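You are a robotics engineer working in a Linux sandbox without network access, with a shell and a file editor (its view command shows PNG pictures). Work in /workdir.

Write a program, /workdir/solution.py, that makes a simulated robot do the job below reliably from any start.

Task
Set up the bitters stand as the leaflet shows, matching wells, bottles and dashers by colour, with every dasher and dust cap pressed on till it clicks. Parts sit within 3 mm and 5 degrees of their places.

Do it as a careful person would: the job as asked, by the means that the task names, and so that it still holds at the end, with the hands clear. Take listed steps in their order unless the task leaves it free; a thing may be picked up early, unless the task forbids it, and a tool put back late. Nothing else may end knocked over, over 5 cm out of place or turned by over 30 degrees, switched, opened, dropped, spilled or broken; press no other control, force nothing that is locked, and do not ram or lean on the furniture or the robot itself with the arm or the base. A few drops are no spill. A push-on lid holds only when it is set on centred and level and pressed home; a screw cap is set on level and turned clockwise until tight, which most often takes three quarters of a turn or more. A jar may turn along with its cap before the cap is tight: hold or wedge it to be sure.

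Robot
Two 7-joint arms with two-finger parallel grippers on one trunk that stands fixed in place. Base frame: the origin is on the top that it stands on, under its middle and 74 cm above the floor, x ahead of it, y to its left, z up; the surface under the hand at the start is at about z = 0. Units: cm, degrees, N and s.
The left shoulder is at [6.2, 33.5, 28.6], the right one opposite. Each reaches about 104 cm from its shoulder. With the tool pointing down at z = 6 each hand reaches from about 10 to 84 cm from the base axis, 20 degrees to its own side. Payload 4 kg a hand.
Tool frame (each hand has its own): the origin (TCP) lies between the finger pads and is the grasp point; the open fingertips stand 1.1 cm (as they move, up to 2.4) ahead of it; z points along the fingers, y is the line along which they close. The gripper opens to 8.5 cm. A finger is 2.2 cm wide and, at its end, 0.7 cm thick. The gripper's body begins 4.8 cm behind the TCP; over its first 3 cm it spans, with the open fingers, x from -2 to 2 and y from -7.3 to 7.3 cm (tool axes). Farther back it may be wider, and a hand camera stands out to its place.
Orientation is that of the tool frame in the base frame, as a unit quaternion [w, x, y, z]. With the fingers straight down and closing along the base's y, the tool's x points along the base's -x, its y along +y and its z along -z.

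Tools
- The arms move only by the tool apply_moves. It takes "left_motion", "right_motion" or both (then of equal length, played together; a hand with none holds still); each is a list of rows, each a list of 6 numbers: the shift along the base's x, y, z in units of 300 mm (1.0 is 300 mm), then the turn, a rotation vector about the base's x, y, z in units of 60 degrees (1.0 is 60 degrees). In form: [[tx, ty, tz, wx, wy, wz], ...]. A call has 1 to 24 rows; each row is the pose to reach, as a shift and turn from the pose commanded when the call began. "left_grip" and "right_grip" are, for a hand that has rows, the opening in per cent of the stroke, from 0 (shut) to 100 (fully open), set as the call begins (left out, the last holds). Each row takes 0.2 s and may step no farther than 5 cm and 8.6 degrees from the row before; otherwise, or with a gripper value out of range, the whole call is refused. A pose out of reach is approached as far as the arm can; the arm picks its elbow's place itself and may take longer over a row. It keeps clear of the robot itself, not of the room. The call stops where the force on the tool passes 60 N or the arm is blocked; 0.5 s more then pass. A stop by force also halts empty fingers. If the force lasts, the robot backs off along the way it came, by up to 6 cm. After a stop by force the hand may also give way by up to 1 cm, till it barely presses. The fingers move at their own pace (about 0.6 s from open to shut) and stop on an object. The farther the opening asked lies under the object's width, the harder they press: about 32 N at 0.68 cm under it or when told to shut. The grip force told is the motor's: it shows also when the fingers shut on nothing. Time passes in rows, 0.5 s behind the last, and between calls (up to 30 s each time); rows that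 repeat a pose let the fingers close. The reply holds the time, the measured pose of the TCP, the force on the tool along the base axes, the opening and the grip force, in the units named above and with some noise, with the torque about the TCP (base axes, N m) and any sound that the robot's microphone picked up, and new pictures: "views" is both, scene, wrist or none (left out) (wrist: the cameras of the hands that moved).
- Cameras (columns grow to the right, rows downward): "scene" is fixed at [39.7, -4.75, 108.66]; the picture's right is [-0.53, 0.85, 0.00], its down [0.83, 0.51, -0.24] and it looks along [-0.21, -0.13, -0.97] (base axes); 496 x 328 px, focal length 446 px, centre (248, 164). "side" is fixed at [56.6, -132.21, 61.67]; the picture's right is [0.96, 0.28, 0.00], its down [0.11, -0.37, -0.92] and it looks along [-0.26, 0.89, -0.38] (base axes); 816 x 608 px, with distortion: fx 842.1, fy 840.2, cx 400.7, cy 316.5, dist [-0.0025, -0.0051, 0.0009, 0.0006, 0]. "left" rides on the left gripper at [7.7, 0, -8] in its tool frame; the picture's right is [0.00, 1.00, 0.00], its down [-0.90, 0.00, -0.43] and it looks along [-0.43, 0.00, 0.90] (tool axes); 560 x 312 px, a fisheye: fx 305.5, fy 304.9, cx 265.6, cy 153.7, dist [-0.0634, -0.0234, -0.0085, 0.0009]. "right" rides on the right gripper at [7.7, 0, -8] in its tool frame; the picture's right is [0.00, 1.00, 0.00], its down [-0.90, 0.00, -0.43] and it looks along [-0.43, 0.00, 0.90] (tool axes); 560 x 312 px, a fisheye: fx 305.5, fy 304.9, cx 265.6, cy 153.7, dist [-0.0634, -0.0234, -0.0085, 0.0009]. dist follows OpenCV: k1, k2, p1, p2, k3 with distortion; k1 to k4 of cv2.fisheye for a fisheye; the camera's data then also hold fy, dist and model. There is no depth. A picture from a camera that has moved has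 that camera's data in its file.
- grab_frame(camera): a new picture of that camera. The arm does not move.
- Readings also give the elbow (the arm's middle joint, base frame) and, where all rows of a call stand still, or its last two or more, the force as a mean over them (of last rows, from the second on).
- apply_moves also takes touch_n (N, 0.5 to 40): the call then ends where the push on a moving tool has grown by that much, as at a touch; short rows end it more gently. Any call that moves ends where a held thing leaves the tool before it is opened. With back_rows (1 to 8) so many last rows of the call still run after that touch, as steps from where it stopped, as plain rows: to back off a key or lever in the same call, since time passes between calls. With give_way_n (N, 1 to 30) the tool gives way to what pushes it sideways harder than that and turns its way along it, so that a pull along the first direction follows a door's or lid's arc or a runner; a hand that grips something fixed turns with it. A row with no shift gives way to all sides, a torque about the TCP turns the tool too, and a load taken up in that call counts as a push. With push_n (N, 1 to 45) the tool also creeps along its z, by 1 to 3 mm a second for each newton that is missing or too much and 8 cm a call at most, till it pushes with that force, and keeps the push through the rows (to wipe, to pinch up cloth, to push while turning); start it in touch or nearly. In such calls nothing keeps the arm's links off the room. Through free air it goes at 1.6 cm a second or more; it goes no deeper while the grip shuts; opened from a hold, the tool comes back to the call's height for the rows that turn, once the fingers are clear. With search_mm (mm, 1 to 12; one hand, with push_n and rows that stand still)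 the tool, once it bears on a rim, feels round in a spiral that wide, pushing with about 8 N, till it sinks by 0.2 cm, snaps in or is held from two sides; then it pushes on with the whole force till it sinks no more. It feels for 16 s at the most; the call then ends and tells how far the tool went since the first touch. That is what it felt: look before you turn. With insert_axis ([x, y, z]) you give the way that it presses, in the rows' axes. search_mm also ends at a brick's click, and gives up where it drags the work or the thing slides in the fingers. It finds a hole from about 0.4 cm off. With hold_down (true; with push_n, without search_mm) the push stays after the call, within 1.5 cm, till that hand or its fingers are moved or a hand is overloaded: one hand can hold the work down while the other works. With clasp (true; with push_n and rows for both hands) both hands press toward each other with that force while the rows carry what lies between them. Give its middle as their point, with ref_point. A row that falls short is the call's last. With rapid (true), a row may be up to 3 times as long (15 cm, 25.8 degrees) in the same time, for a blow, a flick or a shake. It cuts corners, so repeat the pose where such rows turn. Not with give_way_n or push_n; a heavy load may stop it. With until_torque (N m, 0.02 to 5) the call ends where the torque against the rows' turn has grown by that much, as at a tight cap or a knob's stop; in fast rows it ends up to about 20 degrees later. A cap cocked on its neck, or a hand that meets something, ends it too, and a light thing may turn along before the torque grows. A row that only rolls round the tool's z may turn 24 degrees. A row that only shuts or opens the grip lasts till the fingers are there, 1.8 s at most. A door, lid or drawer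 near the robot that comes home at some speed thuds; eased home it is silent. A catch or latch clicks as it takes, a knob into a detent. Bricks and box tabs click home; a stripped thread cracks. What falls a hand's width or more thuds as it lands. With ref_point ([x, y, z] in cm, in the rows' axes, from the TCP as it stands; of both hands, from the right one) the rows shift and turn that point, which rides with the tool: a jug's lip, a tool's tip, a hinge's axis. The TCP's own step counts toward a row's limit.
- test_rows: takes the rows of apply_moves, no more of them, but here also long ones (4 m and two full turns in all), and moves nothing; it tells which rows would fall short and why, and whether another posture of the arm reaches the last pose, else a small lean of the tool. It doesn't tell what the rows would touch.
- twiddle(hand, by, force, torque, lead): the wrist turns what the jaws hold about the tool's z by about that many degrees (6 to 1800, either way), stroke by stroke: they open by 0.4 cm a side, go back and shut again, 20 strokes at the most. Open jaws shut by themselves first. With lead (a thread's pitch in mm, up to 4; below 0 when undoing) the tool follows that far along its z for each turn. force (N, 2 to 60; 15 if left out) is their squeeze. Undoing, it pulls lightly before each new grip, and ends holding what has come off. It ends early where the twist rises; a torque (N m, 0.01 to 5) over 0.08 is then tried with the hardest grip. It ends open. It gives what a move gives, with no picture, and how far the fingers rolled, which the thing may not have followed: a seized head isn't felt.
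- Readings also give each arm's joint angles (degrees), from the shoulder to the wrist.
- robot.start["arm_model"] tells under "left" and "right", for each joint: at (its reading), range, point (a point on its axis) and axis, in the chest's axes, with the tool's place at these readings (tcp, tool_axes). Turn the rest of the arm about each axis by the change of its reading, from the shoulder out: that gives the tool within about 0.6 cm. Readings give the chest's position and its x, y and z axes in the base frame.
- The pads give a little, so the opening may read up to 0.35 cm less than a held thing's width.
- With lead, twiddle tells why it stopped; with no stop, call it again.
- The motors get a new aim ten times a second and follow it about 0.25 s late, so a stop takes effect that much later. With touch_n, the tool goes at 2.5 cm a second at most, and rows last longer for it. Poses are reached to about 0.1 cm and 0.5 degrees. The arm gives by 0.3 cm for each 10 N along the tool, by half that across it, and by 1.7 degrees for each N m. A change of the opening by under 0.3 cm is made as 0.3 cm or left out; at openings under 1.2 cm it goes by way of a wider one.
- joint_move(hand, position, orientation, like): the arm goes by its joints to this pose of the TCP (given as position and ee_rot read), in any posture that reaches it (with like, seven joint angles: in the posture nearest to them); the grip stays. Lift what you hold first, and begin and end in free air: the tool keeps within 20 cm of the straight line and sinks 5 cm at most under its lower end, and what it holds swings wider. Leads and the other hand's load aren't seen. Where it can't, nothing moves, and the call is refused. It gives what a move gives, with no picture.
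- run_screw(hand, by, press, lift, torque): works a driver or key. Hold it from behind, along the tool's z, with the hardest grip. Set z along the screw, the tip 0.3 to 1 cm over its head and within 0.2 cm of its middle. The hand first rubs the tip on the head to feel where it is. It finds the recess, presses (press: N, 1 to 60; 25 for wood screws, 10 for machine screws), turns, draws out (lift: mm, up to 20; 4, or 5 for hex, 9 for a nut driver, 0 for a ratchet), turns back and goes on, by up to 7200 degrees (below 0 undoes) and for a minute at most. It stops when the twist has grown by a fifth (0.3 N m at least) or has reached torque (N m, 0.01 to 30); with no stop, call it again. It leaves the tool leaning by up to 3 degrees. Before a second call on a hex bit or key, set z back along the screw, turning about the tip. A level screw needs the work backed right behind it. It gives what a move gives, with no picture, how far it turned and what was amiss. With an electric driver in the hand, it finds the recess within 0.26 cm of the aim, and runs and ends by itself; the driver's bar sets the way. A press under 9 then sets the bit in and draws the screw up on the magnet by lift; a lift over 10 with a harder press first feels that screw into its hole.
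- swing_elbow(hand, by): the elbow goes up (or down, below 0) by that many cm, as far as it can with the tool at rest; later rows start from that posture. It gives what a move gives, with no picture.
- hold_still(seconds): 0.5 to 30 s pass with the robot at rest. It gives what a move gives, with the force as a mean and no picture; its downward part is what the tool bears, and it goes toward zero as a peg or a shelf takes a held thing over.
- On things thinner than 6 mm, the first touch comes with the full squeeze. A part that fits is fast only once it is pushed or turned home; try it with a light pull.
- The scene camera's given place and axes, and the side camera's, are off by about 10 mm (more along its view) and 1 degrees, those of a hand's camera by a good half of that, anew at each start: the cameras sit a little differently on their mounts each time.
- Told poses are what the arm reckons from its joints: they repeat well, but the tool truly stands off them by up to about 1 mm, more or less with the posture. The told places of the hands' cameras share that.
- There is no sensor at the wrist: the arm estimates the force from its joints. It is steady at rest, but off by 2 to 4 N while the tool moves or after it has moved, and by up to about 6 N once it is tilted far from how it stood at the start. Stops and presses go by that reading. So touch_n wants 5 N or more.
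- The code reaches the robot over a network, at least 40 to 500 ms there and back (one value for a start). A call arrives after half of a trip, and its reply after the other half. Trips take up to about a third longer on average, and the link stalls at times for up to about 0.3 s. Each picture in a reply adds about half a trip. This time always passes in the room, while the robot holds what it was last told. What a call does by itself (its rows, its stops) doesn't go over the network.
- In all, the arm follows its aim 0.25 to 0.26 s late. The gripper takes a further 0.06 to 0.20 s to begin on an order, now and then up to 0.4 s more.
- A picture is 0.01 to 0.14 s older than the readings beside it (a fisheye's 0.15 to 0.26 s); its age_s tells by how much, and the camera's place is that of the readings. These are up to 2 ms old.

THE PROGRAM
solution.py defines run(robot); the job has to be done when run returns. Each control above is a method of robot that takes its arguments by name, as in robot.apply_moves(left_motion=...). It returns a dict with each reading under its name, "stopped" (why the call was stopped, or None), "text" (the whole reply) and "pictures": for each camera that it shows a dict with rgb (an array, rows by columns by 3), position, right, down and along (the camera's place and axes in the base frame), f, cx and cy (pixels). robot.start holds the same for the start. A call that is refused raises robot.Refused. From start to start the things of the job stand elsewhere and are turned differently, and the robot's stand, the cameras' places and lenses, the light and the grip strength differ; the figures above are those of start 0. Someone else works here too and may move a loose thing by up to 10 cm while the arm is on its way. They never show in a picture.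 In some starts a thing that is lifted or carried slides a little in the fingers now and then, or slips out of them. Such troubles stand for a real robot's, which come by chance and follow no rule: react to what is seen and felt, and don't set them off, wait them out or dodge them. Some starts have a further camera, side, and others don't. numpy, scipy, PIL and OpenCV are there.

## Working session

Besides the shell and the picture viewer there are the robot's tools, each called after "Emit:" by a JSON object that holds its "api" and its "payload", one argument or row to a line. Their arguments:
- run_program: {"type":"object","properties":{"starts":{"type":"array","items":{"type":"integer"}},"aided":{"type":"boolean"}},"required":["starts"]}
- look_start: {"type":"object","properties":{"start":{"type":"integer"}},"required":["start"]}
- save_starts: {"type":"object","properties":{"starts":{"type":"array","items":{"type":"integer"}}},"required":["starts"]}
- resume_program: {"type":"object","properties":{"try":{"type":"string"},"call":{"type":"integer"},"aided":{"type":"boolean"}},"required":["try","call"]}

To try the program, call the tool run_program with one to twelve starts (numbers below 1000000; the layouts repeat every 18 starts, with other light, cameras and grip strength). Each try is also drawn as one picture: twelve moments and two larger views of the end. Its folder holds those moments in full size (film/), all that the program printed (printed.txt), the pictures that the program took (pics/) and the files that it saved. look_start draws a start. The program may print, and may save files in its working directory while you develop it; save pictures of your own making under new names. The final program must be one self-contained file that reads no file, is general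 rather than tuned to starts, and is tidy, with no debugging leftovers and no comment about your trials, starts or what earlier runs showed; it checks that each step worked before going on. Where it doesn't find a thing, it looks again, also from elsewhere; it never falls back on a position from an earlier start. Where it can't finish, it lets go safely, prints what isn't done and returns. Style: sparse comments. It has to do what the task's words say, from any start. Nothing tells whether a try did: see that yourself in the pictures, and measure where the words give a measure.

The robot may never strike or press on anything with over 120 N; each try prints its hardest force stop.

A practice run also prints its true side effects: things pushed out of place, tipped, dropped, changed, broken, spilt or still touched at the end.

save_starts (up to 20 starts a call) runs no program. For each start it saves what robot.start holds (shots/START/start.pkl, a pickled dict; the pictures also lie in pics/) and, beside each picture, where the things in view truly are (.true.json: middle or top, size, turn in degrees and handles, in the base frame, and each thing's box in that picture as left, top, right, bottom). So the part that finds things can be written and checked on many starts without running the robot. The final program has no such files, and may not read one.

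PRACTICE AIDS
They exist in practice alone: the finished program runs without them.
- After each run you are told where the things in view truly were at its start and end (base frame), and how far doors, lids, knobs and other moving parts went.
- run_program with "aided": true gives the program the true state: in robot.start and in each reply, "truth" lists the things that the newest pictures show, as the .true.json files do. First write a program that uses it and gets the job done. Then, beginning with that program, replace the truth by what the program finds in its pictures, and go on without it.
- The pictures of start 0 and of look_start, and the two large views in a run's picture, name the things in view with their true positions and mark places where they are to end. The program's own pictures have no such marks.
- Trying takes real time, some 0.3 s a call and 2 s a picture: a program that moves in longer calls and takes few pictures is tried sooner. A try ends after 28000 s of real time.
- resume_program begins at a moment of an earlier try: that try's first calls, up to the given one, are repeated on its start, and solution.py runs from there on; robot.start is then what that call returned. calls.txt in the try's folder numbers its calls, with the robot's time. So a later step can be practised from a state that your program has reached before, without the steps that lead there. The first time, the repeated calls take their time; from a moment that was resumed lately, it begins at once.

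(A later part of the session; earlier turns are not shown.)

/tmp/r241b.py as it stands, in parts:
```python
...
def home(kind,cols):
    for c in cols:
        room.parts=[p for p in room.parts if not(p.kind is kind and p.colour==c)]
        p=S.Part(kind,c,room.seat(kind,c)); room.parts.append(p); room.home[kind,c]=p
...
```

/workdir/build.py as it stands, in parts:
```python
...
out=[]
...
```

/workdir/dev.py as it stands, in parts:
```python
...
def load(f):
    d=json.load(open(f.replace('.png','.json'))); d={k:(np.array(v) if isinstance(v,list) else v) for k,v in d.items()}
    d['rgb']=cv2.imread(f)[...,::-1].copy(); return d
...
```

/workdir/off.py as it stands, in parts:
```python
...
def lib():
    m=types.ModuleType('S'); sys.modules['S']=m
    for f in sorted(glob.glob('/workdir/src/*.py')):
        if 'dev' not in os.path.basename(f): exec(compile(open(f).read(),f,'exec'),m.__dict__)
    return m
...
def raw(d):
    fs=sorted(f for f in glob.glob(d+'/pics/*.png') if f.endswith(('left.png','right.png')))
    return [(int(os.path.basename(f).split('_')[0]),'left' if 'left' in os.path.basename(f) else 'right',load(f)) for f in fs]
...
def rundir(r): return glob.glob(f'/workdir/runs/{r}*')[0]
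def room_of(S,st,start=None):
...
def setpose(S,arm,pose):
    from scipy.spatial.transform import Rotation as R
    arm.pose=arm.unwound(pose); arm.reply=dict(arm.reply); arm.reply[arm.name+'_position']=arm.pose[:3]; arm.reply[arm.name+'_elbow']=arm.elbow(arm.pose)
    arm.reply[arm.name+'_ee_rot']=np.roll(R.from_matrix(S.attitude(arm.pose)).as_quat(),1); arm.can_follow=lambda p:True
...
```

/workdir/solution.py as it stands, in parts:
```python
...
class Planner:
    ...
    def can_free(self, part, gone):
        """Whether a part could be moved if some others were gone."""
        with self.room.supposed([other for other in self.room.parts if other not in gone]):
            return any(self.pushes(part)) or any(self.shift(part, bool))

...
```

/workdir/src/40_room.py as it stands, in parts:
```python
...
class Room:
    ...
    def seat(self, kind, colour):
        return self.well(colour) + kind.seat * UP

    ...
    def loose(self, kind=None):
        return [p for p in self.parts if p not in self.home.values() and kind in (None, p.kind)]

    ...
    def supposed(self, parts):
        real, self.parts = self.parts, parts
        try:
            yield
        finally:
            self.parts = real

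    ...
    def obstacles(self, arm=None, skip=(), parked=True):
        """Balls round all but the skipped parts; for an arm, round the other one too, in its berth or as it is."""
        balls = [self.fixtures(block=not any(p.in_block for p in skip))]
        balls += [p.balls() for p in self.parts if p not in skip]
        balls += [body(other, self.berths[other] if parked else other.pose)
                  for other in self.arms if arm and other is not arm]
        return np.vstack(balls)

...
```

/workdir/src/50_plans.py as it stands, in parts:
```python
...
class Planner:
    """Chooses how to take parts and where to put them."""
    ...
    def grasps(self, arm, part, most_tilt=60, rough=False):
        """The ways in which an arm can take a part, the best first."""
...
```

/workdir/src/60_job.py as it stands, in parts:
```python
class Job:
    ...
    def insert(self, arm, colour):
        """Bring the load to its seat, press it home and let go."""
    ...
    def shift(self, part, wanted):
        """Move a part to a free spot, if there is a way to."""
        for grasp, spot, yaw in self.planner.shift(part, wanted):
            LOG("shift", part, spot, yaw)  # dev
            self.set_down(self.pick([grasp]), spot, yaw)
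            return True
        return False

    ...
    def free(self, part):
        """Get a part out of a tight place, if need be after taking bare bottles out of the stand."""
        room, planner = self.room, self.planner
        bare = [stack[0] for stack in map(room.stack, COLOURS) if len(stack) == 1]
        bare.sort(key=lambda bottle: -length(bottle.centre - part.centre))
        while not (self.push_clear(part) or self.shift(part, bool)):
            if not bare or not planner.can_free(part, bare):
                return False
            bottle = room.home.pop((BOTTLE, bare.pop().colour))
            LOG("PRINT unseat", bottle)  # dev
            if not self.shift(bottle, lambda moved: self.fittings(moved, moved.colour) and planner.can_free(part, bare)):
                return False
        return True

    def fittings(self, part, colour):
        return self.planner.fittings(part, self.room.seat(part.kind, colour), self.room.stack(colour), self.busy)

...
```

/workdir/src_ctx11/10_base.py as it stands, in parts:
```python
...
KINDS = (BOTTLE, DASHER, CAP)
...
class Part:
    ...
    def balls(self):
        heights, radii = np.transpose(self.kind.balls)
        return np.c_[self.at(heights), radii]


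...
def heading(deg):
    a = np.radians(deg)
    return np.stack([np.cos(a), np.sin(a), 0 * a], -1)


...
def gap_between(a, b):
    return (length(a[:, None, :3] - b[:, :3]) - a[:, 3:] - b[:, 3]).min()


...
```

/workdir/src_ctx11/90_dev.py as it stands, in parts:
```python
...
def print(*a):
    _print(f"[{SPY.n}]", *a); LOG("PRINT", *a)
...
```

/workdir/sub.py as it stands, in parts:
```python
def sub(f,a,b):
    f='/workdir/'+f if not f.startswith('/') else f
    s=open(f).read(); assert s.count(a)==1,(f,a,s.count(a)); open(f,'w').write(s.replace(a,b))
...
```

```bash
cd /workdir && grep -E "shift|pick |set down|PRINT|pushed|grip " runs/058_start252/log.txt | cut -c1-150 | head -42; grep -hE "PRINT push|pushed|unseat" runs/057_start*/log.txt | cut -c1-150; for s in 19 31; do grep -A14 "pushed to" runs/057_start$s/log.txt | grep -E "purple bottle" | head -3; grep -A40 "pushed to" runs/057_start$s/log.txt | grep -E "^    purple bottle" | head -1; done
```

```text
[243 364s] PRINT unseat yellow bottle
[243 364s] shift yellow bottle [14. -9.  0.] None
[246 395s] pick yellow bottle left [ 30.2  -6.8  14.6 105.    0. ] 4.6 7.1
[252 402s] grip 2.31 24.8 [-0.    0.03 13.4 ]
[262 417s] set down 0.07148106768042872 0.7
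[265 421s] PRINT unseat red bottle
[265 421s] shift red bottle [ 9. 13.  0.] None
[275 467s] pick red bottle right [ 19.6   3.6  14.6 105.    0. ] 4.6 7.1
[280 474s] grip 2.31 25.0 [ 0.03  0.09 13.29]
[290 488s] set down 0.05336042910738925 -0.8
[293 492s] PRINT unseat purple bottle
[293 492s] shift purple bottle [  8. -20.   0.] None
[303 536s] pick purple bottle left [ 35.7 -12.2  14.5 135.  -15. ] 4.6 6.3
[308 542s] grip 2.37 24.8 [ 3.22 -0.11 12.83]
[320 560s] set down 0.07266132989567353 -2.2
[332 584s] PRINT push green bottle left [ 20.6  10.1   4.   48.4 -10. ] [ 44.5 -11.1   4.   48.4 -10. ]
[340 610s] pushed to [ 44.5 -11.1   3.9  48.2 -10.1] [ 1.   0.3 -0.8]
[376 674s] pick red bottle right [  8.7  13.2  13.4 210.    0. ] 4.6 11.1
[381 680s] grip 2.29 24.8 [-0.03 -0.06 13.34]
[400 709s] pick yellow bottle right [ 14.2  -8.9  13.3 210.  -15. ] 4.6 10.4
[405 715s] grip 2.29 25.0 [ 3.27 -0.06 12.92]
[424 743s] pick purple bottle right [  8.2 -19.6  13.2 225.  -30. ] 4.6 9.6
[429 749s] grip 2.39 24.7 [ 6.18  0.01 11.67]
[445 775s] shift green bottle [ 61. -19.   0.] 180.0
[449 780s] pick green bottle right [ 52.5 -18.    3.4 137.  -15. ] 6.9 6.8
[455 789s] grip 4.55 25.1 [ 4.24  0.04 -0.07]
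[459 794s] PRINT Setback: the green bottle slipped out of the fingers.
[490 835s] shift green bottle [ 64. -26.   0.] None
[499 864s] pick green bottle right [ 54.9 -20.6   3.3 326.8 -30. ] 6.9 5.3
[505 873s] grip 4.68 25.3 [-3.85 -0.01  3.15]
[515 889s] set down 0.23063545828144782 -0.5
[523 900s] pick green bottle right [ 64.  -26.   13.4 285.    0. ] 4.6 11.1
[528 906s] grip 2.31 25.3 [ 0.09  0.07 13.3 ]
[549 944s] pick yellow dasher right [ 40.2 -49.5   3.7 285.    0. ] 4.8 10.7
[550 944s] PRINT Setback: the yellow dasher is no longer where it was.
[590 1017s] pick green dasher left [ 19.7 -18.6   3.7 240.    0. ] 4.8 11.1
[595 1024s] grip 2.68 25.3 [-0.03  0.    3.65]
[616 1055s] pick purple dasher left [ 32.8 -29.7   4.6 240.    0. ] 4.8 10.6
[621 1062s] grip 2.68 24.8 [ 0.   -0.02  4.01]
[650 1104s] pick red dasher left [ 32.5 -21.9   3.7  45.    0. ] 4.8 10.5
[655 1111s] grip 2.65 25.4 [-0.01 -0.03  3.64]
[681 1151s] pick yellow dasher right [ 40.4 -48.6   3.7  90.    0. ] 4.8 9.7
[296 541s] PRINT unseat yellow bottle
[318 602s] PRINT unseat green bottle
[340 666s] PRINT unseat red bottle
[372 762s] PRINT push purple bottle left [ 48.9  -4.4   5.4  39.6 -10. ] [ 43.1  30.1   5.4  39.6 -10. ]
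[378 788s] pushed to [43.1 30.1  5.4 39.5 -9.8] [ 0. -1.  2.]
[296 559s] PRINT push red bottle right [ 48.8 -24.    5.4 327.3   0. ] [ 50.5  11.    5.4 327.3   0. ]
[302 585s] pushed to [ 50.5  10.9   5.4 327.3   0.3] [-0.3  0.9 -1. ]
[294 629s] PRINT unseat yellow bottle
[317 696s] PRINT unseat green bottle
[350 800s] PRINT push purple bottle left [ 49.5  10.5   5.4  11.5 -10. ] [ 48.  -15.4   5.4  11.5 -10. ]
[355 823s] pushed to [ 48.  -15.5   5.4  11.4 -10.1] [-1.1  0.9  2.3]
[407 844s] check purple bottle -0.32 0.2
[384 889s] check purple bottle -0.3 0.23
```

View /workdir/runs/058_start252/film.png

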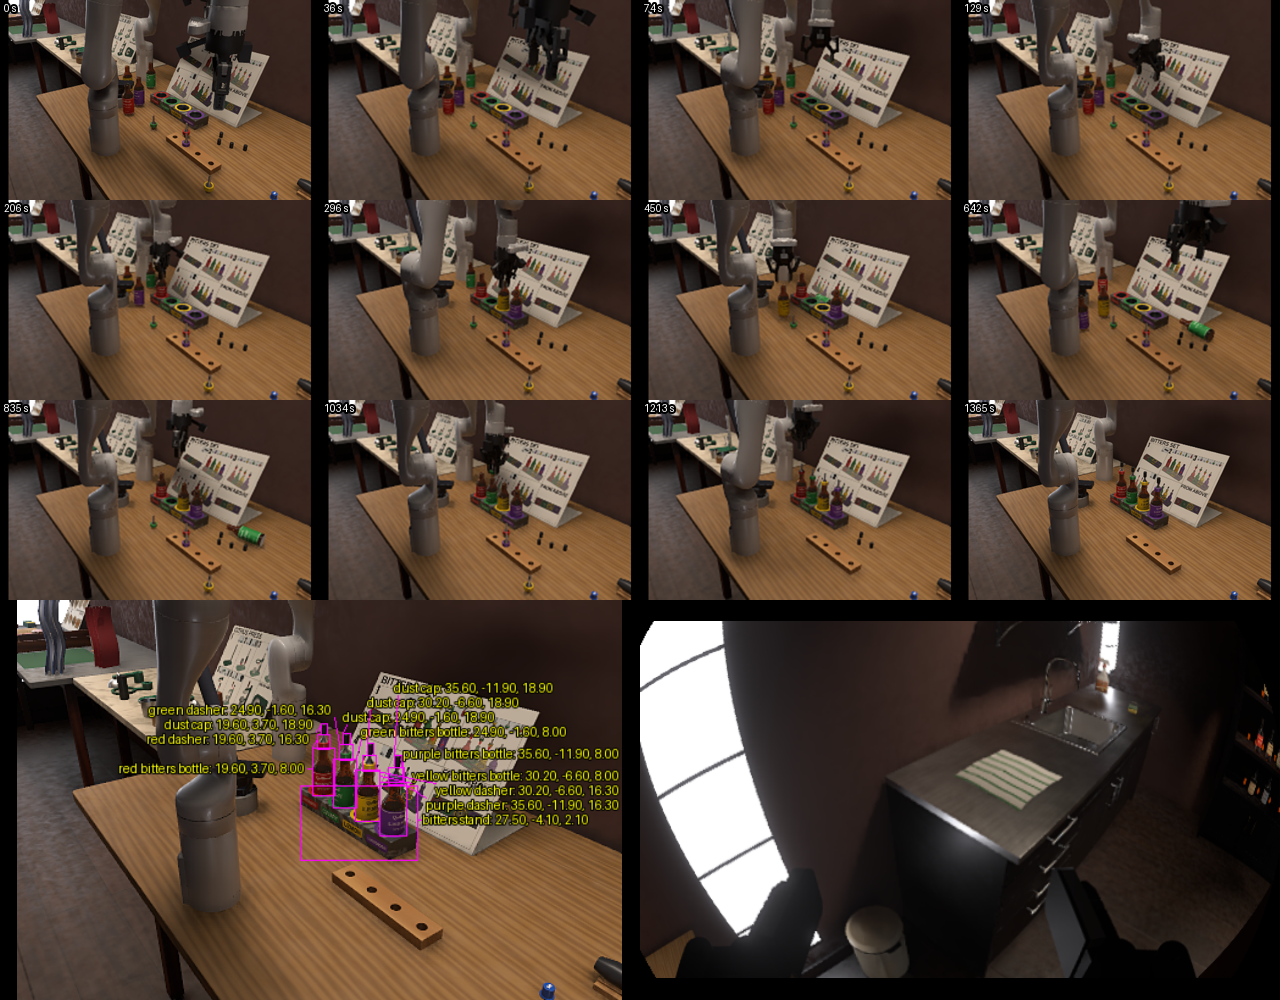

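```bash
cd /workdir; cat > /tmp/m8.py <<'E'
import sys; sys.path.insert(0,'/workdir')
from off import *
S=lib(); ROOMS=pickle.load(open('/workdir/rooms.pkl','rb'))
def cases(s,n,seed=0):
    rng=np.random.default_rng(seed+s)
    for k in range(n):
        room,arms=room_of(S,ROOMS[s])
        for a in arms: setpose(S,a,room.berths[a])
        kind=(S.DASHER,S.CAP)[k%2]
        cols=[str(c) for c in rng.permutation(S.COLOURS)]; seated=int(rng.integers(4))
        for K in S.KINDS[:S.KINDS.index(kind)+1]:
            for cc in (cols[1:1+seated] if K is kind else cols):
                p=[p for p in room.loose(K) if p.colour in(cc,'black')][0]; p.foot=room.seat(K,cc); p.axis=S.UP; room.home[K,cc]=p
        b=room.loose(kind)[0]
        u=S.heading(room.stand[2]); v=np.cross(S.UP,u); v*=np.sign(v[:2]@(room.leaflet-room.stand)[:2])
        U=S.heading(room.leaflet[2]); V=np.cross(S.UP,U)
        for _ in range(200):
            along=rng.uniform(-16,16); ac=rng.uniform(4,16)
            b.axis=S.heading(rng.uniform(0,360))
            b.foot=np.r_[room.stand[:2],kind.radius]+along*u+ac*v-kind.middle*b.axis
            if S.gap_between(b.balls(),room.obstacles(skip=[b]))>-.55 and (b.centre-room.leaflet*[1,1,0])@V<-10: break
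        else: continue
        yield f'{s}.{k} {kind.name[:3]} n{seated} al{along:.0f} ac{ac:.0f}',room,arms,b
def has(room,b):
    pl=S.Planner(room)
    return 'G' if any(pl.grasps(a,b) for a in room.arms) else 'r' if any(pl.grasps(a,b,rough=True) for a in room.arms) else '-'
if __name__=='__main__':
  for s in map(int,sys.argv[1:]):
    for name,room,arms,b in cases(s,6):
        r=has(room,b)
        if r=='-':
            bare=[st[0] for st in map(room.stack,S.COLOURS) if len(st)==1]
            with room.supposed([p for p in room.parts if p not in bare]): r+=has(room,b) if bare else '-'
            if r=='--':
                with room.supposed(room.loose()): r+=has(room,b)
        print(name,r,flush=True)
E
(./py /tmp/m8.py 0 1 2 3 4 5 6 7 8 > /tmp/m8a.txt 2>&1 &) ; timeout 560 ./py /tmp/m8.py 9 10 11 12 13 14 15 16 17 > /tmp/m8b.txt 2>&1; sleep 10; cat /tmp/m8a.txt /tmp/m8b.txt | awk '{print $2,$NF}' | sort | uniq -c
```

```text
      8 das --G
      7 das --r
      4 das -G
     11 das -r
     16 das G
      4 das r
      9 dus ---
      5 dus --G
     18 dus --r
     11 dus G
      7 dus r
```

```bash
cd /workdir && ./py - <<'E'
from sub import sub
sub('src/60_job.py','''            if not self.shift(bottle, lambda moved: self.fittings(moved, moved.colour) and planner.can_free(part, bare)):
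''','''            if not self.shift(bottle, lambda out: self.fittings(out, out.colour) and planner.can_free(part, bare)):
''')
E
ls src; python3 build.py final && python3 -m py_compile solution.py && wc solution.py && awk 'length>120' solution.py; grep -nE "LOG|DEBUG|# dev|pickle|open\(|truth|SPY" solution.py; cp solution.py final_v5.py.bak; diff final_v4.py.bak solution.py
```

```text
10_base.py
20_arm.py
30_picture.py
35_fixtures.py
37_parts.py
40_room.py
45_routes.py
50_plans.py
55_eyes.py
60_job.py
90_dev.py
 1961 11415 95972 solution.py
1039a1040,1047
>     @contextlib.contextmanager
>     def supposed(self, parts):
>         real, self.parts = self.parts, parts
>         try:
>             yield
>         finally:
>             self.parts = real
> 
1374a1383,1426
>     def lanes(self, bottle):
>         """Directions, about along its axis, and distances in which a lying bottle can slide to a roomy place."""
>         balls, ways = self.room.obstacles(skip=[bottle]), np.arange(3, 46, 3)
>         least = min(gap_between(bottle.balls(), balls), -0.5) - 0.3
>         for sense in (0, 180):
>             headings = heading(bearing(bottle.axis) + sense + np.array([0, 3, -3, 6, -6, 10, -10, 15, -15]))
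>             slides = [list(itertools.takewhile(lambda moved: gap_between(moved.balls(), balls) > least,
>                                                (replace(bottle, foot=bottle.foot + way * ahead) for way in ways)))
>                       for ahead in headings]
>             ahead, slide = max(zip(headings, slides), key=lambda pair: len(pair[1]))
>             for way, moved in zip(ways, slide):
>                 if length(self.room.bare - moved.centre).min() < 6 and self.suppose(bottle, moved, self.can_take):
>                     yield ahead, way
>                     break
> 
>     def pushes(self, part):
>         """Arms and their first and last poses for pushing a lying bottle clear with shut fingers, the best first."""
>         found = []
>         lanes = self.lanes(part) if part.kind is BOTTLE and part.lying else ()
>         for (ahead, way), arm in itertools.product(lanes, self.room.arms):
>             by_foot = ahead @ part.axis > 0
>             end, heights = (part.foot, (1.6, 3.0)) if by_foot else (part.at(BOTTLE.height), (1.6,))
>             balls, others = self.room.obstacles(arm), self.room.obstacles(arm, [part])
>             for tips in grid([end[0]], [end[1]], heights, bearing(ahead) + np.arange(0, 360, 15), range(-50, 51, 10)):
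>                 first = arm.unwound(drawn_back(shifted(tips, -3 * ahead), FINGERTIP))
>                 last = shifted(first, (way + 2) * ahead)
>                 down, up = (np.linspace(pose, drawn_back(pose, 12), 5) for pose in (first, last))
>                 merit = self.merit(arm, down, balls, 0)
>                 if merit > 0:
>                     merit = min(merit, self.merit(arm, np.vstack([between([first, last], 2.0), up]), others, 0),
>                                 self.merit(arm, up[-1:], others, STROKE))
>                 if merit > 0:
>                     found.append((merit + by_foot - way / 20 - abs(tips[4]) / 60, arm, first, last))
>         return [push[1:] for push in sorted(found, key=lambda push: -push[0])]
> 
>     def can_free(self, part, gone):
>         """Whether a part could be moved if some others were gone."""
>         with self.room.supposed([other for other in self.room.parts if other not in gone]):
>             return any(self.pushes(part)) or any(self.shift(part, bool))
> 
>     def can_take(self, bottle):
>         return any(grasp.hold == BOTTLE.middle and grasp.merit > 5
>                    for arm in self.room.arms for grasp in self.grasps(arm, bottle))
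> 
1381,1383c1433
<         parts = self.room.parts
<         self.room.parts = [moved if p is part else p for p in parts]
<         try:
---
>         with self.room.supposed([moved if p is part else p for p in self.room.parts]):
1385,1386d1434
<         finally:
<             self.room.parts = parts
1650c1698
<         arm.move(shifted(arm.pose, 2.5 * UP), 1.0)
---
>         arm.move(shifted(arm.pose, (2.5 + part.kind.entry * self.room.over_stand(part)) * UP), 1.0)
1787a1836,1867
>     def push_clear(self, part):
>         """Slide a part out of a place that is too tight to take it in, if there is a way to."""
>         for arm, first, last in self.planner.pushes(part)[:18:3]:
>             self.use(arm)
>             with contextlib.suppress(NoWay):
>                 self.travel(arm, drawn_back(first, 12), opening=0)
>                 if arm.can_follow(between([arm.pose, first, last], 3.0)):
>                     break
>         else:
>             return False
>         if arm.lower(first, 9, 0.45):
>             raise Trouble(f"the fingers met something on their way to the {part}")
>         arm.lower(last, 10, 0.45)
>         arm.sync()
>         back = shifted(arm.pose, unit(first - last)[:3])
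>         arm.follow(between([arm.pose, back, drawn_back(back, 12)], 1.5))
>         self.survey([])
>         return True
> 
>     def free(self, part):
>         """Get a part out of a tight place, if need be after taking bare bottles out of the stand."""
>         room, planner = self.room, self.planner
>         bare = [stack[0] for stack in map(room.stack, COLOURS) if len(stack) == 1]
>         bare.sort(key=lambda bottle: -length(bottle.centre - part.centre))
>         while not (self.push_clear(part) or self.shift(part, bool)):
>             if not bare or not planner.can_free(part, bare):
>                 return False
>             bottle = room.home.pop((BOTTLE, bare.pop().colour))
>             if not self.shift(bottle, lambda out: self.fittings(out, out.colour) and planner.can_free(part, bare)):
>                 return False
>         return True
> 
1809c1889,1890
<         raise Trouble(f"no {kind.name} is within reach")
---
>         if not any(map(self.free, parts)):
>             raise Trouble(f"no {kind.name} is within reach")
1829c1910
<         room, idle = self.room, 0
---
>         room, idle, fitted = self.room, 0, 0
1831c1912
<             fitted = len(room.home)
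---
>             fitted = max(fitted, len(room.home))
1837c1918
<             idle = idle + 1 if len(room.home) == fitted else 0
---
>             idle = 0 if len(room.home) > fitted else idle + 1
```

Emit:
{"api": "run_program", "payload": {
  "starts": [257,258,260,261,262,263,270,271]
}}

```text
start 257: the program ran to its end; ended at 1132 s after 566 calls; force stops 0; side effects: none; picture: runs/059_start257/film.png
truly, at the start (base frame, cm): bitters stand middle [39.4, 5.3, 2.1], turned -88.0 degrees; red bitters bottle middle [15.6, 29.6, 6.8], turned -131.0 degrees; green bitters bottle middle [32.8, 44.5, 6.8], turned -107.0 degrees; yellow bitters bottle middle [24.2, 38.2, 6.8], turned -70.0 degrees; purple bitters bottle middle [27.2, 16.2, 6.8], turned 5.0 degrees; red dasher middle [12.4, -10.7, 3.0], turned 161.0 degrees; dust cap middle [40.9, -22.3, 1.1], turned 98.0 degrees; green dasher middle [29.2, -7.1, 3.0], turned 142.0 degrees; dust cap middle [30.1, -15.6, 1.1], turned 93.0 degrees; yellow dasher middle [13.4, -21.3, 3.0], turned -20.0 degrees; dust cap middle [35.9, -21.6, 1.1], turned -171.0 degrees; purple dasher middle [30.6, -0.1, 3.0], turned -82.0 degrees; dust cap middle [48.1, -20.6, 1.1], turned 171.0 degrees; leaflet middle [59.3, 8.3, 13.3], turned -85.0 degrees; drying block middle [22.3, -17.0, 1.0], turned -90.0 degrees
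truly, at the end (base frame, cm): bitters stand middle [39.4, 5.3, 2.1], turned -88.0 degrees; red bitters bottle middle [39.0, 16.4, 8.0], turned -92.0 degrees; green bitters bottle middle [39.2, 9.1, 8.0], turned -107.0 degrees; yellow bitters bottle middle [39.6, 1.6, 8.0], turned -100.0 degrees; purple bitters bottle middle [39.8, -5.9, 8.0], turned 5.0 degrees; red dasher middle [39.0, 16.4, 16.3], turned 161.0 degrees; dust cap middle [39.0, 16.4, 18.9], turned 100.0 degrees; green dasher middle [39.2, 9.1, 16.3], turned 143.0 degrees; dust cap middle [39.6, 1.6, 18.9], turned 91.0 degrees; yellow dasher middle [39.6, 1.6, 16.3], turned -20.0 degrees; dust cap middle [39.2, 9.1, 18.9], turned -170.0 degrees; purple dasher middle [39.8, -5.9, 16.3], turned -82.0 degrees; dust cap middle [39.8, -5.9, 18.9], turned -150.0 degrees
Setback: the fingers did not close on the black dust cap.

start 258: the program ran to its end; ended at 854 s after 470 calls; force stops 0; side effects: none; picture: runs/059_start258/film.png
truly, at the start (base frame, cm): bitters stand middle [36.7, 9.8, 2.1], turned -89.0 degrees; red bitters bottle middle [22.9, 29.0, 6.8], turned -174.0 degrees; green bitters bottle middle [43.8, 36.0, 6.8], turned -38.0 degrees; yellow bitters bottle middle [15.9, 34.2, 6.8], turned 12.0 degrees; purple bitters bottle middle [33.1, 35.8, 6.8], turned 9.0 degrees; red dasher middle [35.3, -21.6, 3.0], turned 126.0 degrees; dust cap middle [31.6, -10.9, 1.1], turned -12.0 degrees; green dasher middle [29.4, -3.1, 3.0], turned 11.0 degrees; dust cap middle [27.5, -18.8, 1.1], turned 60.0 degrees; yellow dasher middle [4.6, -15.5, 3.0], turned -152.0 degrees; dust cap middle [36.3, -14.6, 1.1], turned -168.0 degrees; purple dasher middle [8.8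, -0.5, 3.0], turned -44.0 degrees; dust cap middle [44.6, -18.1, 1.1], turned -16.0 degrees; leaflet middle [53.8, 6.6, 13.3], turned -86.0 degrees; drying block middle [22.3, -12.0, 1.0], turned -90.0 degrees; nozzle middle [36.3, -43.6, 2.5], turned 172.0 degrees
truly, at the end (base frame, cm): bitters stand middle [36.7, 9.8, 2.1], turned -89.0 degrees; red bitters bottle middle [36.5, 21.0, 8.0], turned -173.0 degrees; green bitters bottle middle [36.6, 13.4, 8.0], turned -37.0 degrees; yellow bitters bottle middle [36.8, 6.1, 8.0], turned -16.0 degrees; purple bitters bottle middle [37.0, -1.3, 8.0], turned 8.0 degrees; red dasher middle [36.5, 21.0, 16.3], turned 126.0 degrees; dust cap middle [36.5, 21.0, 18.9], turned -13.0 degrees; green dasher middle [36.6, 13.4, 16.3], turned 11.0 degrees; dust cap middle [36.8, 6.1, 18.9], turned 65.0 degrees; yellow dasher middle [36.8, 6.1, 16.3], turned -151.0 degrees; dust cap middle [36.6, 13.4, 18.9], turned -161.0 degrees; purple dasher middle [37.0, -1.3, 16.3], turned -44.0 degrees; dust cap middle [37.0, -1.3, 18.9], turned -17.0 degrees

start 260: the program ran to its end; ended at 810 s after 469 calls; force stops 0; side effects: none; picture: runs/059_start260/film.png
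truly, at the start (base frame, cm): bitters stand middle [36.4, -9.4, 2.1], turned -102.0 degrees; red bitters bottle middle [18.0, 12.1, 6.8], turned 101.0 degrees; green bitters bottle middle [33.4, 29.5, 6.8], turned -2.0 degrees; yellow bitters bottle middle [18.2, 35.0, 6.8], turned -16.0 degrees; purple bitters bottle middle [34.4, 17.0, 6.8], turned 136.0 degrees; red dasher middle [18.4, -26.3, 3.0], turned -15.0 degrees; dust cap middle [36.5, -27.6, 1.1], turned -44.0 degrees; green dasher middle [25.0, -3.9, 3.0], turned 141.0 degrees; dust cap middle [37.8, -38.3, 1.1], turned -34.0 degrees; yellow dasher middle [28.3, -46.4, 1.3], turned -163.0 degrees; dust cap middle [42.0, -28.9, 1.1], turned 108.0 degrees; purple dasher middle [22.5, -15.0, 3.0], turned 16.0 degrees; dust cap middle [45.3, -32.9, 1.1], turned -133.0 degrees; leaflet middle [61.3, -7.9, 13.3], turned -92.0 degrees; nozzle middle [36.3, -58.6, 2.5], turned 172.0 degrees; nozzle rest middle [36.3, -59.5, 0.7], turned -90.0 degrees
truly, at the end (base frame, cm): bitters stand middle [36.4, -9.4, 2.1], turned -102.0 degrees; red bitters bottle middle [38.8, 1.4, 8.0], turned 116.0 degrees; green bitters bottle middle [37.1, -5.8, 8.0], turned -2.0 degrees; yellow bitters bottle middle [35.6, -13.0, 8.0], turned 30.0 degrees; purple bitters bottle middle [34.0, -20.3, 8.0], turned 120.0 degrees; red dasher middle [38.8, 1.4, 16.3], turned -1.0 degrees; dust cap middle [34.0, -20.3, 18.9], turned -13.0 degrees; green dasher middle [37.1, -5.8, 16.3], turned 142.0 degrees; dust cap middle [35.6, -13.0, 18.9], turned -35.0 degrees; yellow dasher middle [35.6, -13.0, 16.3], turned 86.0 degrees; dust cap middle [37.1, -5.8, 18.9], turned 108.0 degrees; purple dasher middle [34.0, -20.3, 16.3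], turned 16.0 degrees; dust cap middle [38.8, 1.4, 18.9], turned -133.0 degrees

start 261: the program ran to its end; ended at 740 s after 443 calls; force stops 0; side effects: none; picture: runs/059_start261/film.png
truly, at the start (base frame, cm): bitters stand middle [42.2, 11.5, 2.1], turned 85.0 degrees; red bitters bottle middle [35.0, 39.2, 6.8], turned -104.0 degrees; green bitters bottle middle [32.2, 47.8, 6.8], turned 88.0 degrees; yellow bitters bottle middle [19.4, 51.0, 6.8], turned -134.0 degrees; purple bitters bottle middle [20.2, 21.3, 6.8], turned -5.0 degrees; red dasher middle [11.8, -2.7, 3.0], turned -1.0 degrees; dust cap middle [31.8, -4.9, 1.1], turned 161.0 degrees; green dasher middle [27.3, 17.1, 3.0], turned -117.0 degrees; dust cap middle [32.8, -19.7, 1.1], turned 58.0 degrees; yellow dasher middle [38.2, -12.3, 3.0], turned -106.0 degrees; dust cap middle [46.1, -8.9, 1.1], turned -153.0 degrees; purple dasher middle [20.4, 5.4, 3.0], turned -124.0 degrees; dust cap middle [45.0, -18.9, 1.1], turned 32.0 degrees; drying block middle [22.3, -12.0, 1.0], turned -90.0 degrees; leaflet middle [60.1, 13.9, 13.3], turned -89.0 degrees; nozzle middle [36.3, -43.6, 2.5], turned 172.0 degrees
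truly, at the end (base frame, cm): bitters stand middle [42.2, 11.5, 2.1], turned 85.0 degrees; red bitters bottle middle [41.3, 0.4, 8.0], turned -104.0 degrees; green bitters bottle middle [41.8, 7.8, 8.0], turned 88.0 degrees; yellow bitters bottle middle [42.6, 15.2, 8.0], turned -134.0 degrees; purple bitters bottle middle [43.3, 22.4, 8.0], turned 10.0 degrees; red dasher middle [41.3, 0.4, 16.3], turned -1.0 degrees; dust cap middle [41.8, 7.8, 18.9], turned 149.0 degrees; green dasher middle [41.8, 7.8, 16.3], turned -132.0 degrees; dust cap middle [41.3, 0.4, 18.9], turned 58.0 degrees; yellow dasher middle [42.6, 15.2, 16.3], turned -106.0 degrees; dust cap middle [43.3, 22.4, 18.9], turned -152.0 degrees; purple dasher middle [43.3, 22.4, 16.3], turned -108.0 degrees; dust cap middle [42.6, 15.2, 18.9], turned 32.0 degrees

start 262: the program ran to its end; ended at 894 s after 507 calls; force stops 0; side effects: none; picture: runs/059_start262/film.png
truly, at the start (base frame, cm): bitters stand middle [41.2, 7.2, 2.1], turned -8.0 degrees; red bitters bottle middle [26.0, -12.1, 6.8], turned 8.0 degrees; green bitters bottle middle [12.8, -8.4, 6.8], turned -126.0 degrees; yellow bitters bottle middle [8.0, -16.7, 6.8], turned 73.0 degrees; purple bitters bottle middle [15.3, -0.1, 6.8], turned 12.0 degrees; red dasher middle [50.2, -5.4, 3.6], turned 178.0 degrees; dust cap middle [57.5, -10.6, 1.1], turned -100.0 degrees; green dasher middle [55.1, -15.1, 3.0], turned 94.0 degrees; dust cap middle [63.7, -0.7, 1.1], turned 155.0 degrees; yellow dasher middle [64.2, -8.7, 3.0], turned 72.0 degrees; dust cap middle [67.7, 10.6, 1.1], turned -14.0 degrees; purple dasher middle [43.2, -14.7, 1.4], turned 2.0 degrees; dust cap middle [71.2, 19.2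, 1.1], turned 106.0 degrees; leaflet middle [42.2, 28.0, 13.3], turned 11.0 degrees; drying block middle [47.3, -5.3, 1.0], turned -2.0 degrees
truly, at the end (base frame, cm): bitters stand middle [41.2, 7.2, 2.1], turned -8.0 degrees; red bitters bottle middle [30.3, 8.8, 8.0], turned 7.0 degrees; green bitters bottle middle [37.6, 7.7, 8.0], turned -141.0 degrees; yellow bitters bottle middle [44.9, 6.6, 8.0], turned 73.0 degrees; purple bitters bottle middle [52.3, 5.6, 8.0], turned 6.0 degrees; red dasher middle [30.3, 8.8, 16.3], turned 178.0 degrees; dust cap middle [30.3, 8.8, 18.9], turned -101.0 degrees; green dasher middle [37.6, 7.7, 16.3], turned 94.0 degrees; dust cap middle [37.6, 7.7, 18.9], turned 156.0 degrees; yellow dasher middle [44.9, 6.6, 16.3], turned 43.0 degrees; dust cap middle [44.9, 6.6, 18.9], turned 1.0 degrees; purple dasher middle [52.3, 5.6, 16.3], turned 149.0 degrees; dust cap middle [52.3, 5.6, 18.9], turned 105.0 degrees

start 263: the program ran to its end; ended at 876 s after 500 calls; force stops 0; side effects: none; picture: runs/059_start263/film.png
truly, at the start (base frame, cm): bitters stand middle [33.7, -9.8, 2.1], turned -98.0 degrees; red bitters bottle middle [13.3, 3.8, 6.8], turned 23.0 degrees; green bitters bottle middle [29.7, 21.5, 6.8], turned 0.0 degrees; yellow bitters bottle middle [17.1, 31.0, 6.8], turned 131.0 degrees; purple bitters bottle middle [21.1, 3.5, 6.8], turned 12.0 degrees; red dasher middle [4.5, -18.5, 3.0], turned -101.0 degrees; dust cap middle [23.7, -16.7, 1.1], turned -3.0 degrees; green dasher middle [23.8, -11.9, 3.0], turned -39.0 degrees; dust cap middle [24.0, -31.1, 1.1], turned -27.0 degrees; yellow dasher middle [22.1, -44.3, 3.0], turned -137.0 degrees; dust cap middle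 [31.8, -32.0, 1.1], turned 170.0 degrees; purple dasher middle [16.0, -24.6, 3.6], turned 87.0 degrees; dust cap middle [42.3, -42.6, 1.1], turned 56.0 degrees; nozzle middle [31.3, -58.6, 2.5], turned 172.0 degrees; nozzle rest middle [31.3, -59.5, 0.7], turned -90.0 degrees; leaflet middle [55.6, -0.3, 13.3], turned -92.0 degrees
truly, at the end (base frame, cm): bitters stand middle [33.7, -9.8, 2.1], turned -98.0 degrees; red bitters bottle middle [35.2, 1.1, 8.0], turned 23.0 degrees; green bitters bottle middle [34.1, -6.1, 8.0], turned 16.0 degrees; yellow bitters bottle middle [33.3, -13.6, 8.0], turned -170.0 degrees; purple bitters bottle middle [32.2, -20.8, 8.0], turned 12.0 degrees; red dasher middle [35.2, 1.1, 16.3], turned -101.0 degrees; dust cap middle [35.2, 1.1, 18.9], turned -5.0 degrees; green dasher middle [34.1, -6.1, 16.3], turned -37.0 degrees; dust cap middle [34.1, -6.1, 18.9], turned -26.0 degrees; yellow dasher middle [33.3, -13.6, 16.3], turned -136.0 degrees; dust cap middle [32.2, -20.8, 18.9], turned -171.0 degrees; purple dasher middle [32.2, -20.8, 16.3], turned 117.0 degrees; dust cap middle [33.3, -13.6, 18.9], turned 55.0 degrees
Setback: the fingers did not close on the black dust cap.

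start 270: the program ran to its end; ended at 783 s after 467 calls; force stops 0; side effects: none; picture: runs/059_start270/film.png
truly, at the start (base frame, cm): bitters stand middle [27.5, -4.1, 2.1], turned -44.0 degrees; red bitters bottle middle [7.2, -8.4, 6.8], turned -96.0 degrees; green bitters bottle middle [11.7, 20.4, 6.8], turned 31.0 degrees; yellow bitters bottle middle [1.3, 13.4, 6.8], turned 135.0 degrees; purple bitters bottle middle [10.0, 0.2, 6.8], turned -137.0 degrees; red dasher middle [32.5, -21.8, 3.0], turned 101.0 degrees; dust cap middle [48.5, -25.8, 1.1], turned 154.0 degrees; green dasher middle [19.8, -18.5, 3.0], turned -2.0 degrees; dust cap middle [45.3, -19.9, 1.1], turned 112.0 degrees; yellow dasher middle [40.1, -47.6, 3.0], turned 103.0 degrees; dust cap middle [44.3, -24.4, 1.1], turned 92.0 degrees; purple dasher middle [32.8, -29.6, 3.6], turned 135.0 degrees; dust cap middle [53.0, -26.5, 1.1], turned 146.0 degrees; leaflet middle [42.4, 8.3, 13.3], turned -42.0 degrees; white button middle [53.6, -51.1, 0.9], turned -45.0 degrees; red button middle [57.5, -54.9, 0.9], turned -45.0 degrees
truly, at the end (base frame, cm): bitters stand middle [27.5, -4.1, 2.1], turned -44.0 degrees; red bitters bottle middle [19.5, 3.5, 8.0], turned -97.0 degrees; green bitters bottle middle [24.9, -1.6, 8.0], turned 31.0 degrees; yellow bitters bottle middle [30.2, -6.8, 8.0], turned 135.0 degrees; purple bitters bottle middle [35.5, -11.9, 8.0], turned -136.0 degrees; red dasher middle [19.5, 3.5, 16.3], turned 101.0 degrees; dust cap middle [19.5, 3.5, 18.9], turned -146.0 degrees; green dasher middle [24.9, -1.6, 16.3], turned -2.0 degrees; dust cap middle [24.9, -1.6, 18.9], turned 112.0 degrees; yellow dasher middle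 [30.2, -6.8, 16.3], turned 103.0 degrees; dust cap middle [30.2, -6.8, 18.9], turned 92.0 degrees; purple dasher middle [35.5, -11.9, 16.3], turned 135.0 degrees; dust cap middle [35.5, -11.9, 18.9], turned 146.0 degrees

start 271: the program ran to its end; ended at 722 s after 455 calls; force stops 0; side effects: none; picture: runs/059_start271/film.png
truly, at the start (base frame, cm): bitters stand middle [36.3, 3.6, 2.1], turned -88.0 degrees; red bitters bottle middle [15.3, 9.8, 6.8], turned 122.0 degrees; green bitters bottle middle [26.4, 32.5, 6.8], turned 2.0 degrees; yellow bitters bottle middle [16.5, 18.6, 6.8], turned -1.0 degrees; purple bitters bottle middle [27.5, 23.7, 6.8], turned -34.0 degrees; red dasher middle [26.5, -16.2, 3.0], turned 30.0 degrees; dust cap middle [44.2, -22.0, 1.1], turned 70.0 degrees; green dasher middle [28.4, -9.3, 3.0], turned -94.0 degrees; dust cap middle [28.2, -35.9, 1.1], turned 5.0 degrees; yellow dasher middle [8.1, -20.8, 3.0], turned 32.0 degrees; dust cap middle [49.3, -17.9, 1.1], turned -148.0 degrees; purple dasher middle [17.0, -7.6, 3.6], turned 92.0 degrees; dust cap middle [40.7, -18.6, 1.1], turned 34.0 degrees; leaflet middle [58.2, 14.4, 13.3], turned -83.0 degrees; nozzle middle [36.3, -48.6, 2.5], turned 172.0 degrees; nozzle rest middle [36.3, -49.5, 0.7], turned -90.0 degrees
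truly, at the end (base frame, cm): bitters stand middle [36.3, 3.6, 2.1], turned -88.0 degrees; red bitters bottle middle [35.9, 14.8, 8.0], turned 122.0 degrees; green bitters bottle middle [36.1, 7.3, 8.0], turned 2.0 degrees; yellow bitters bottle middle [36.4, -0.1, 8.0], turned -2.0 degrees; purple bitters bottle middle [36.7, -7.5, 8.0], turned -34.0 degrees; red dasher middle [35.9, 14.8, 16.3], turned 45.0 degrees; dust cap middle [36.4, -0.1, 18.9], turned 70.0 degrees; green dasher middle [36.1, 7.3, 16.3], turned -109.0 degrees; dust cap middle [36.7, -7.5, 18.9], turned 5.0 degrees; yellow dasher middle [36.4, -0.1, 16.3], turned 48.0 degrees; dust cap middle [36.1, 7.3, 18.9], turned -148.0 degrees; purple dasher middle [36.7, -7.5, 16.3], turned 92.0 degrees; dust cap middle [35.9, 14.8, 18.9], turned 33.0 degrees
```

```bash
cd /workdir; cat > /tmp/c1.py <<'E'
import sys; sys.path.insert(0,'/workdir')
from off import *
rows=[]
for r in ('059_start257','059_start263'):
    d=rundir(r); calls=[l.split() for l in open(d+'/calls.txt')]
    grabs=[(int(c[0]),c[1]) for c in calls if c[-1]=='grab_frame']; hs=[(int(c[0]),c[1]) for c in calls if c[-1]=='hold_still']
    R=[x for x in raw(d) if x[0]>0]
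    k=max(i for i,g in enumerate(grabs) if g[0]<hs[0][0])
    print(r,hs,grabs[k-1:k+1],len(R),len(grabs),[np.round(R[i][2]['position'],1) for i in(k-1,k)])
    gaps=[(c[0],round(float(c[1])-float(p[1]))) for p,c in zip(calls,calls[1:]) if p[0].isdigit() and float(c[1])-float(p[1])>15]; print(gaps)
    print([(g[0],R[i][1][0],int(R[i][2]['position'][2])) for i,g in enumerate(grabs) if g[0]>hs[0][0]])
    rows.append(np.hstack([R[i][2]['rgb'] for i in(k-1,k)]))
cv2.imwrite('/workdir/v/c1.png',np.vstack(rows)[...,::-1])
E
./py /tmp/c1.py
```

```text
059_start257 [(336, '660.3'), (338, '664.5')] [(330, '648.2'), (333, '654.2')] 113 113 [array([32.2, -8.2, 27.5]), array([32. , -8.1, 10.9])]
[('112', 30), ('464', 15)]
[(342, 'l', 43), (345, 'l', 41), (348, 'l', 40), (351, 'l', 37), (354, 'l', 34), (362, 'r', 44), (365, 'r', 42), (368, 'r', 40), (371, 'r', 37), (374, 'r', 35), (378, 'r', 27), (381, 'r', 10), (387, 'r', 27), (390, 'r', 10), (398, 'r', 35), (400, 'r', 31), (409, 'r', 31), (415, 'r', 24), (418, 'r', 8), (425, 'r', 33), (427, 'r', 28), (436, 'r', 29), (442, 'r', 24), (445, 'r', 8), (452, 'r', 33), (454, 'r', 28), (463, 'r', 29), (474, 'l', 27), (477, 'l', 13), (485, 'l', 4), (496, 'l', 27), (499, 'l', 2), (506, 'l', 27), (509, 'l', 2), (520, 'l', 16), (531, 'l', 27), (534, 'l', 10), (541, 'l', 35), (543, 'l', 31), (552, 'l', 31), (557, 'l', 37), (560, 'l', 37), (563, 'l', 37)]
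059_start263 [(394, '694.0'), (396, '697.9')] [(388, '683.2'), (391, '688.6')] 103 103 [array([ 26.5, -34.9,  27.6]), array([ 28. , -38.6,  10.9])]
[('111', 30)]
[(402, 'l', 44), (405, 'l', 42), (408, 'l', 39), (411, 'l', 38), (414, 'l', 35), (424, 'r', 43), (427, 'r', 42), (430, 'r', 40), (433, 'r', 37), (436, 'r', 34), (441, 'r', 24), (444, 'r', 8), (451, 'r', 33), (453, 'r', 28), (461, 'r', 30), (467, 'r', 20), (470, 'r', 5), (477, 'r', 30), (479, 'r', 26), (487, 'r', 27), (490, 'r', 38), (493, 'r', 38), (496, 'r', 38)]
```

View /workdir/v/c1.png

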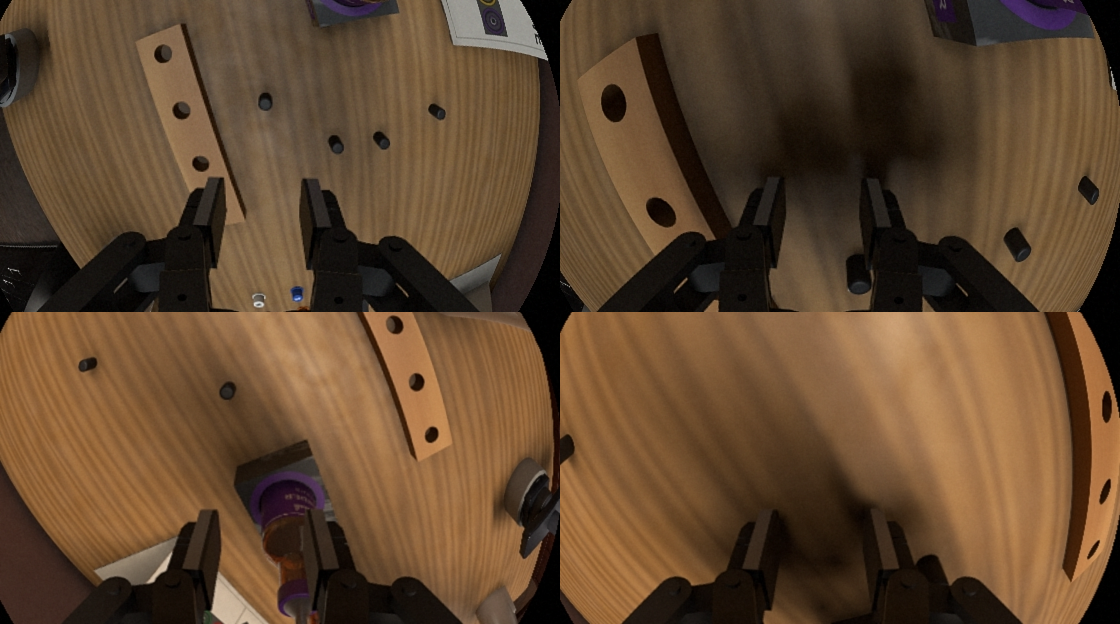

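```bash
cd /workdir && cat > /tmp/c2.py <<'E'
import sys; sys.path.insert(0,'/workdir')
from off import *
d=rundir('059_start257'); calls=[l.split() for l in open(d+'/calls.txt')]
grabs=[int(c[0]) for c in calls if c[-1]=='grab_frame']; R=[x for x in raw(d) if x[0]>0]
I=[]
for n in (474,477,485,496,499,506,509,520,531):
    p=R[grabs.index(n)][2]; im=cv2.resize(p['rgb'],None,fx=.75,fy=.75).copy(); cv2.putText(im,str(n),(5,18),0,.6,(255,255,0),2); I.append(im); print(n,p['position'].round(1),np.round(p['along'],2))
cv2.imwrite('/workdir/v/c2.png',np.vstack([np.hstack(I[i:i+3]) for i in(0,3,6)])[...,::-1])
E
./py /tmp/c2.py
```

```text
474 [ 52.6 -15.6  27.4] [-0.37 -0.22 -0.9 ]
477 [ 46.8 -21.2  13.8] [ 0.29  0.16 -0.94]
485 [31.4 24.1  5. ] [-0.47 -0.82 -0.33]
496 [20.4  5.1 27.5] [ 0.22  0.37 -0.9 ]
499 [18.9  2.   2.9] [ 0.47  0.82 -0.34]
506 [31.1 19.3 27.5] [-0.21 -0.37 -0.9 ]
509 [31.6 23.4  2.8] [-0.49 -0.8  -0.33]
520 [27.6 -2.4 16.5] [ 0.23  0.24 -0.94]
531 [32.8  5.6 27.5] [-0.22 -0.37 -0.9 ]
```

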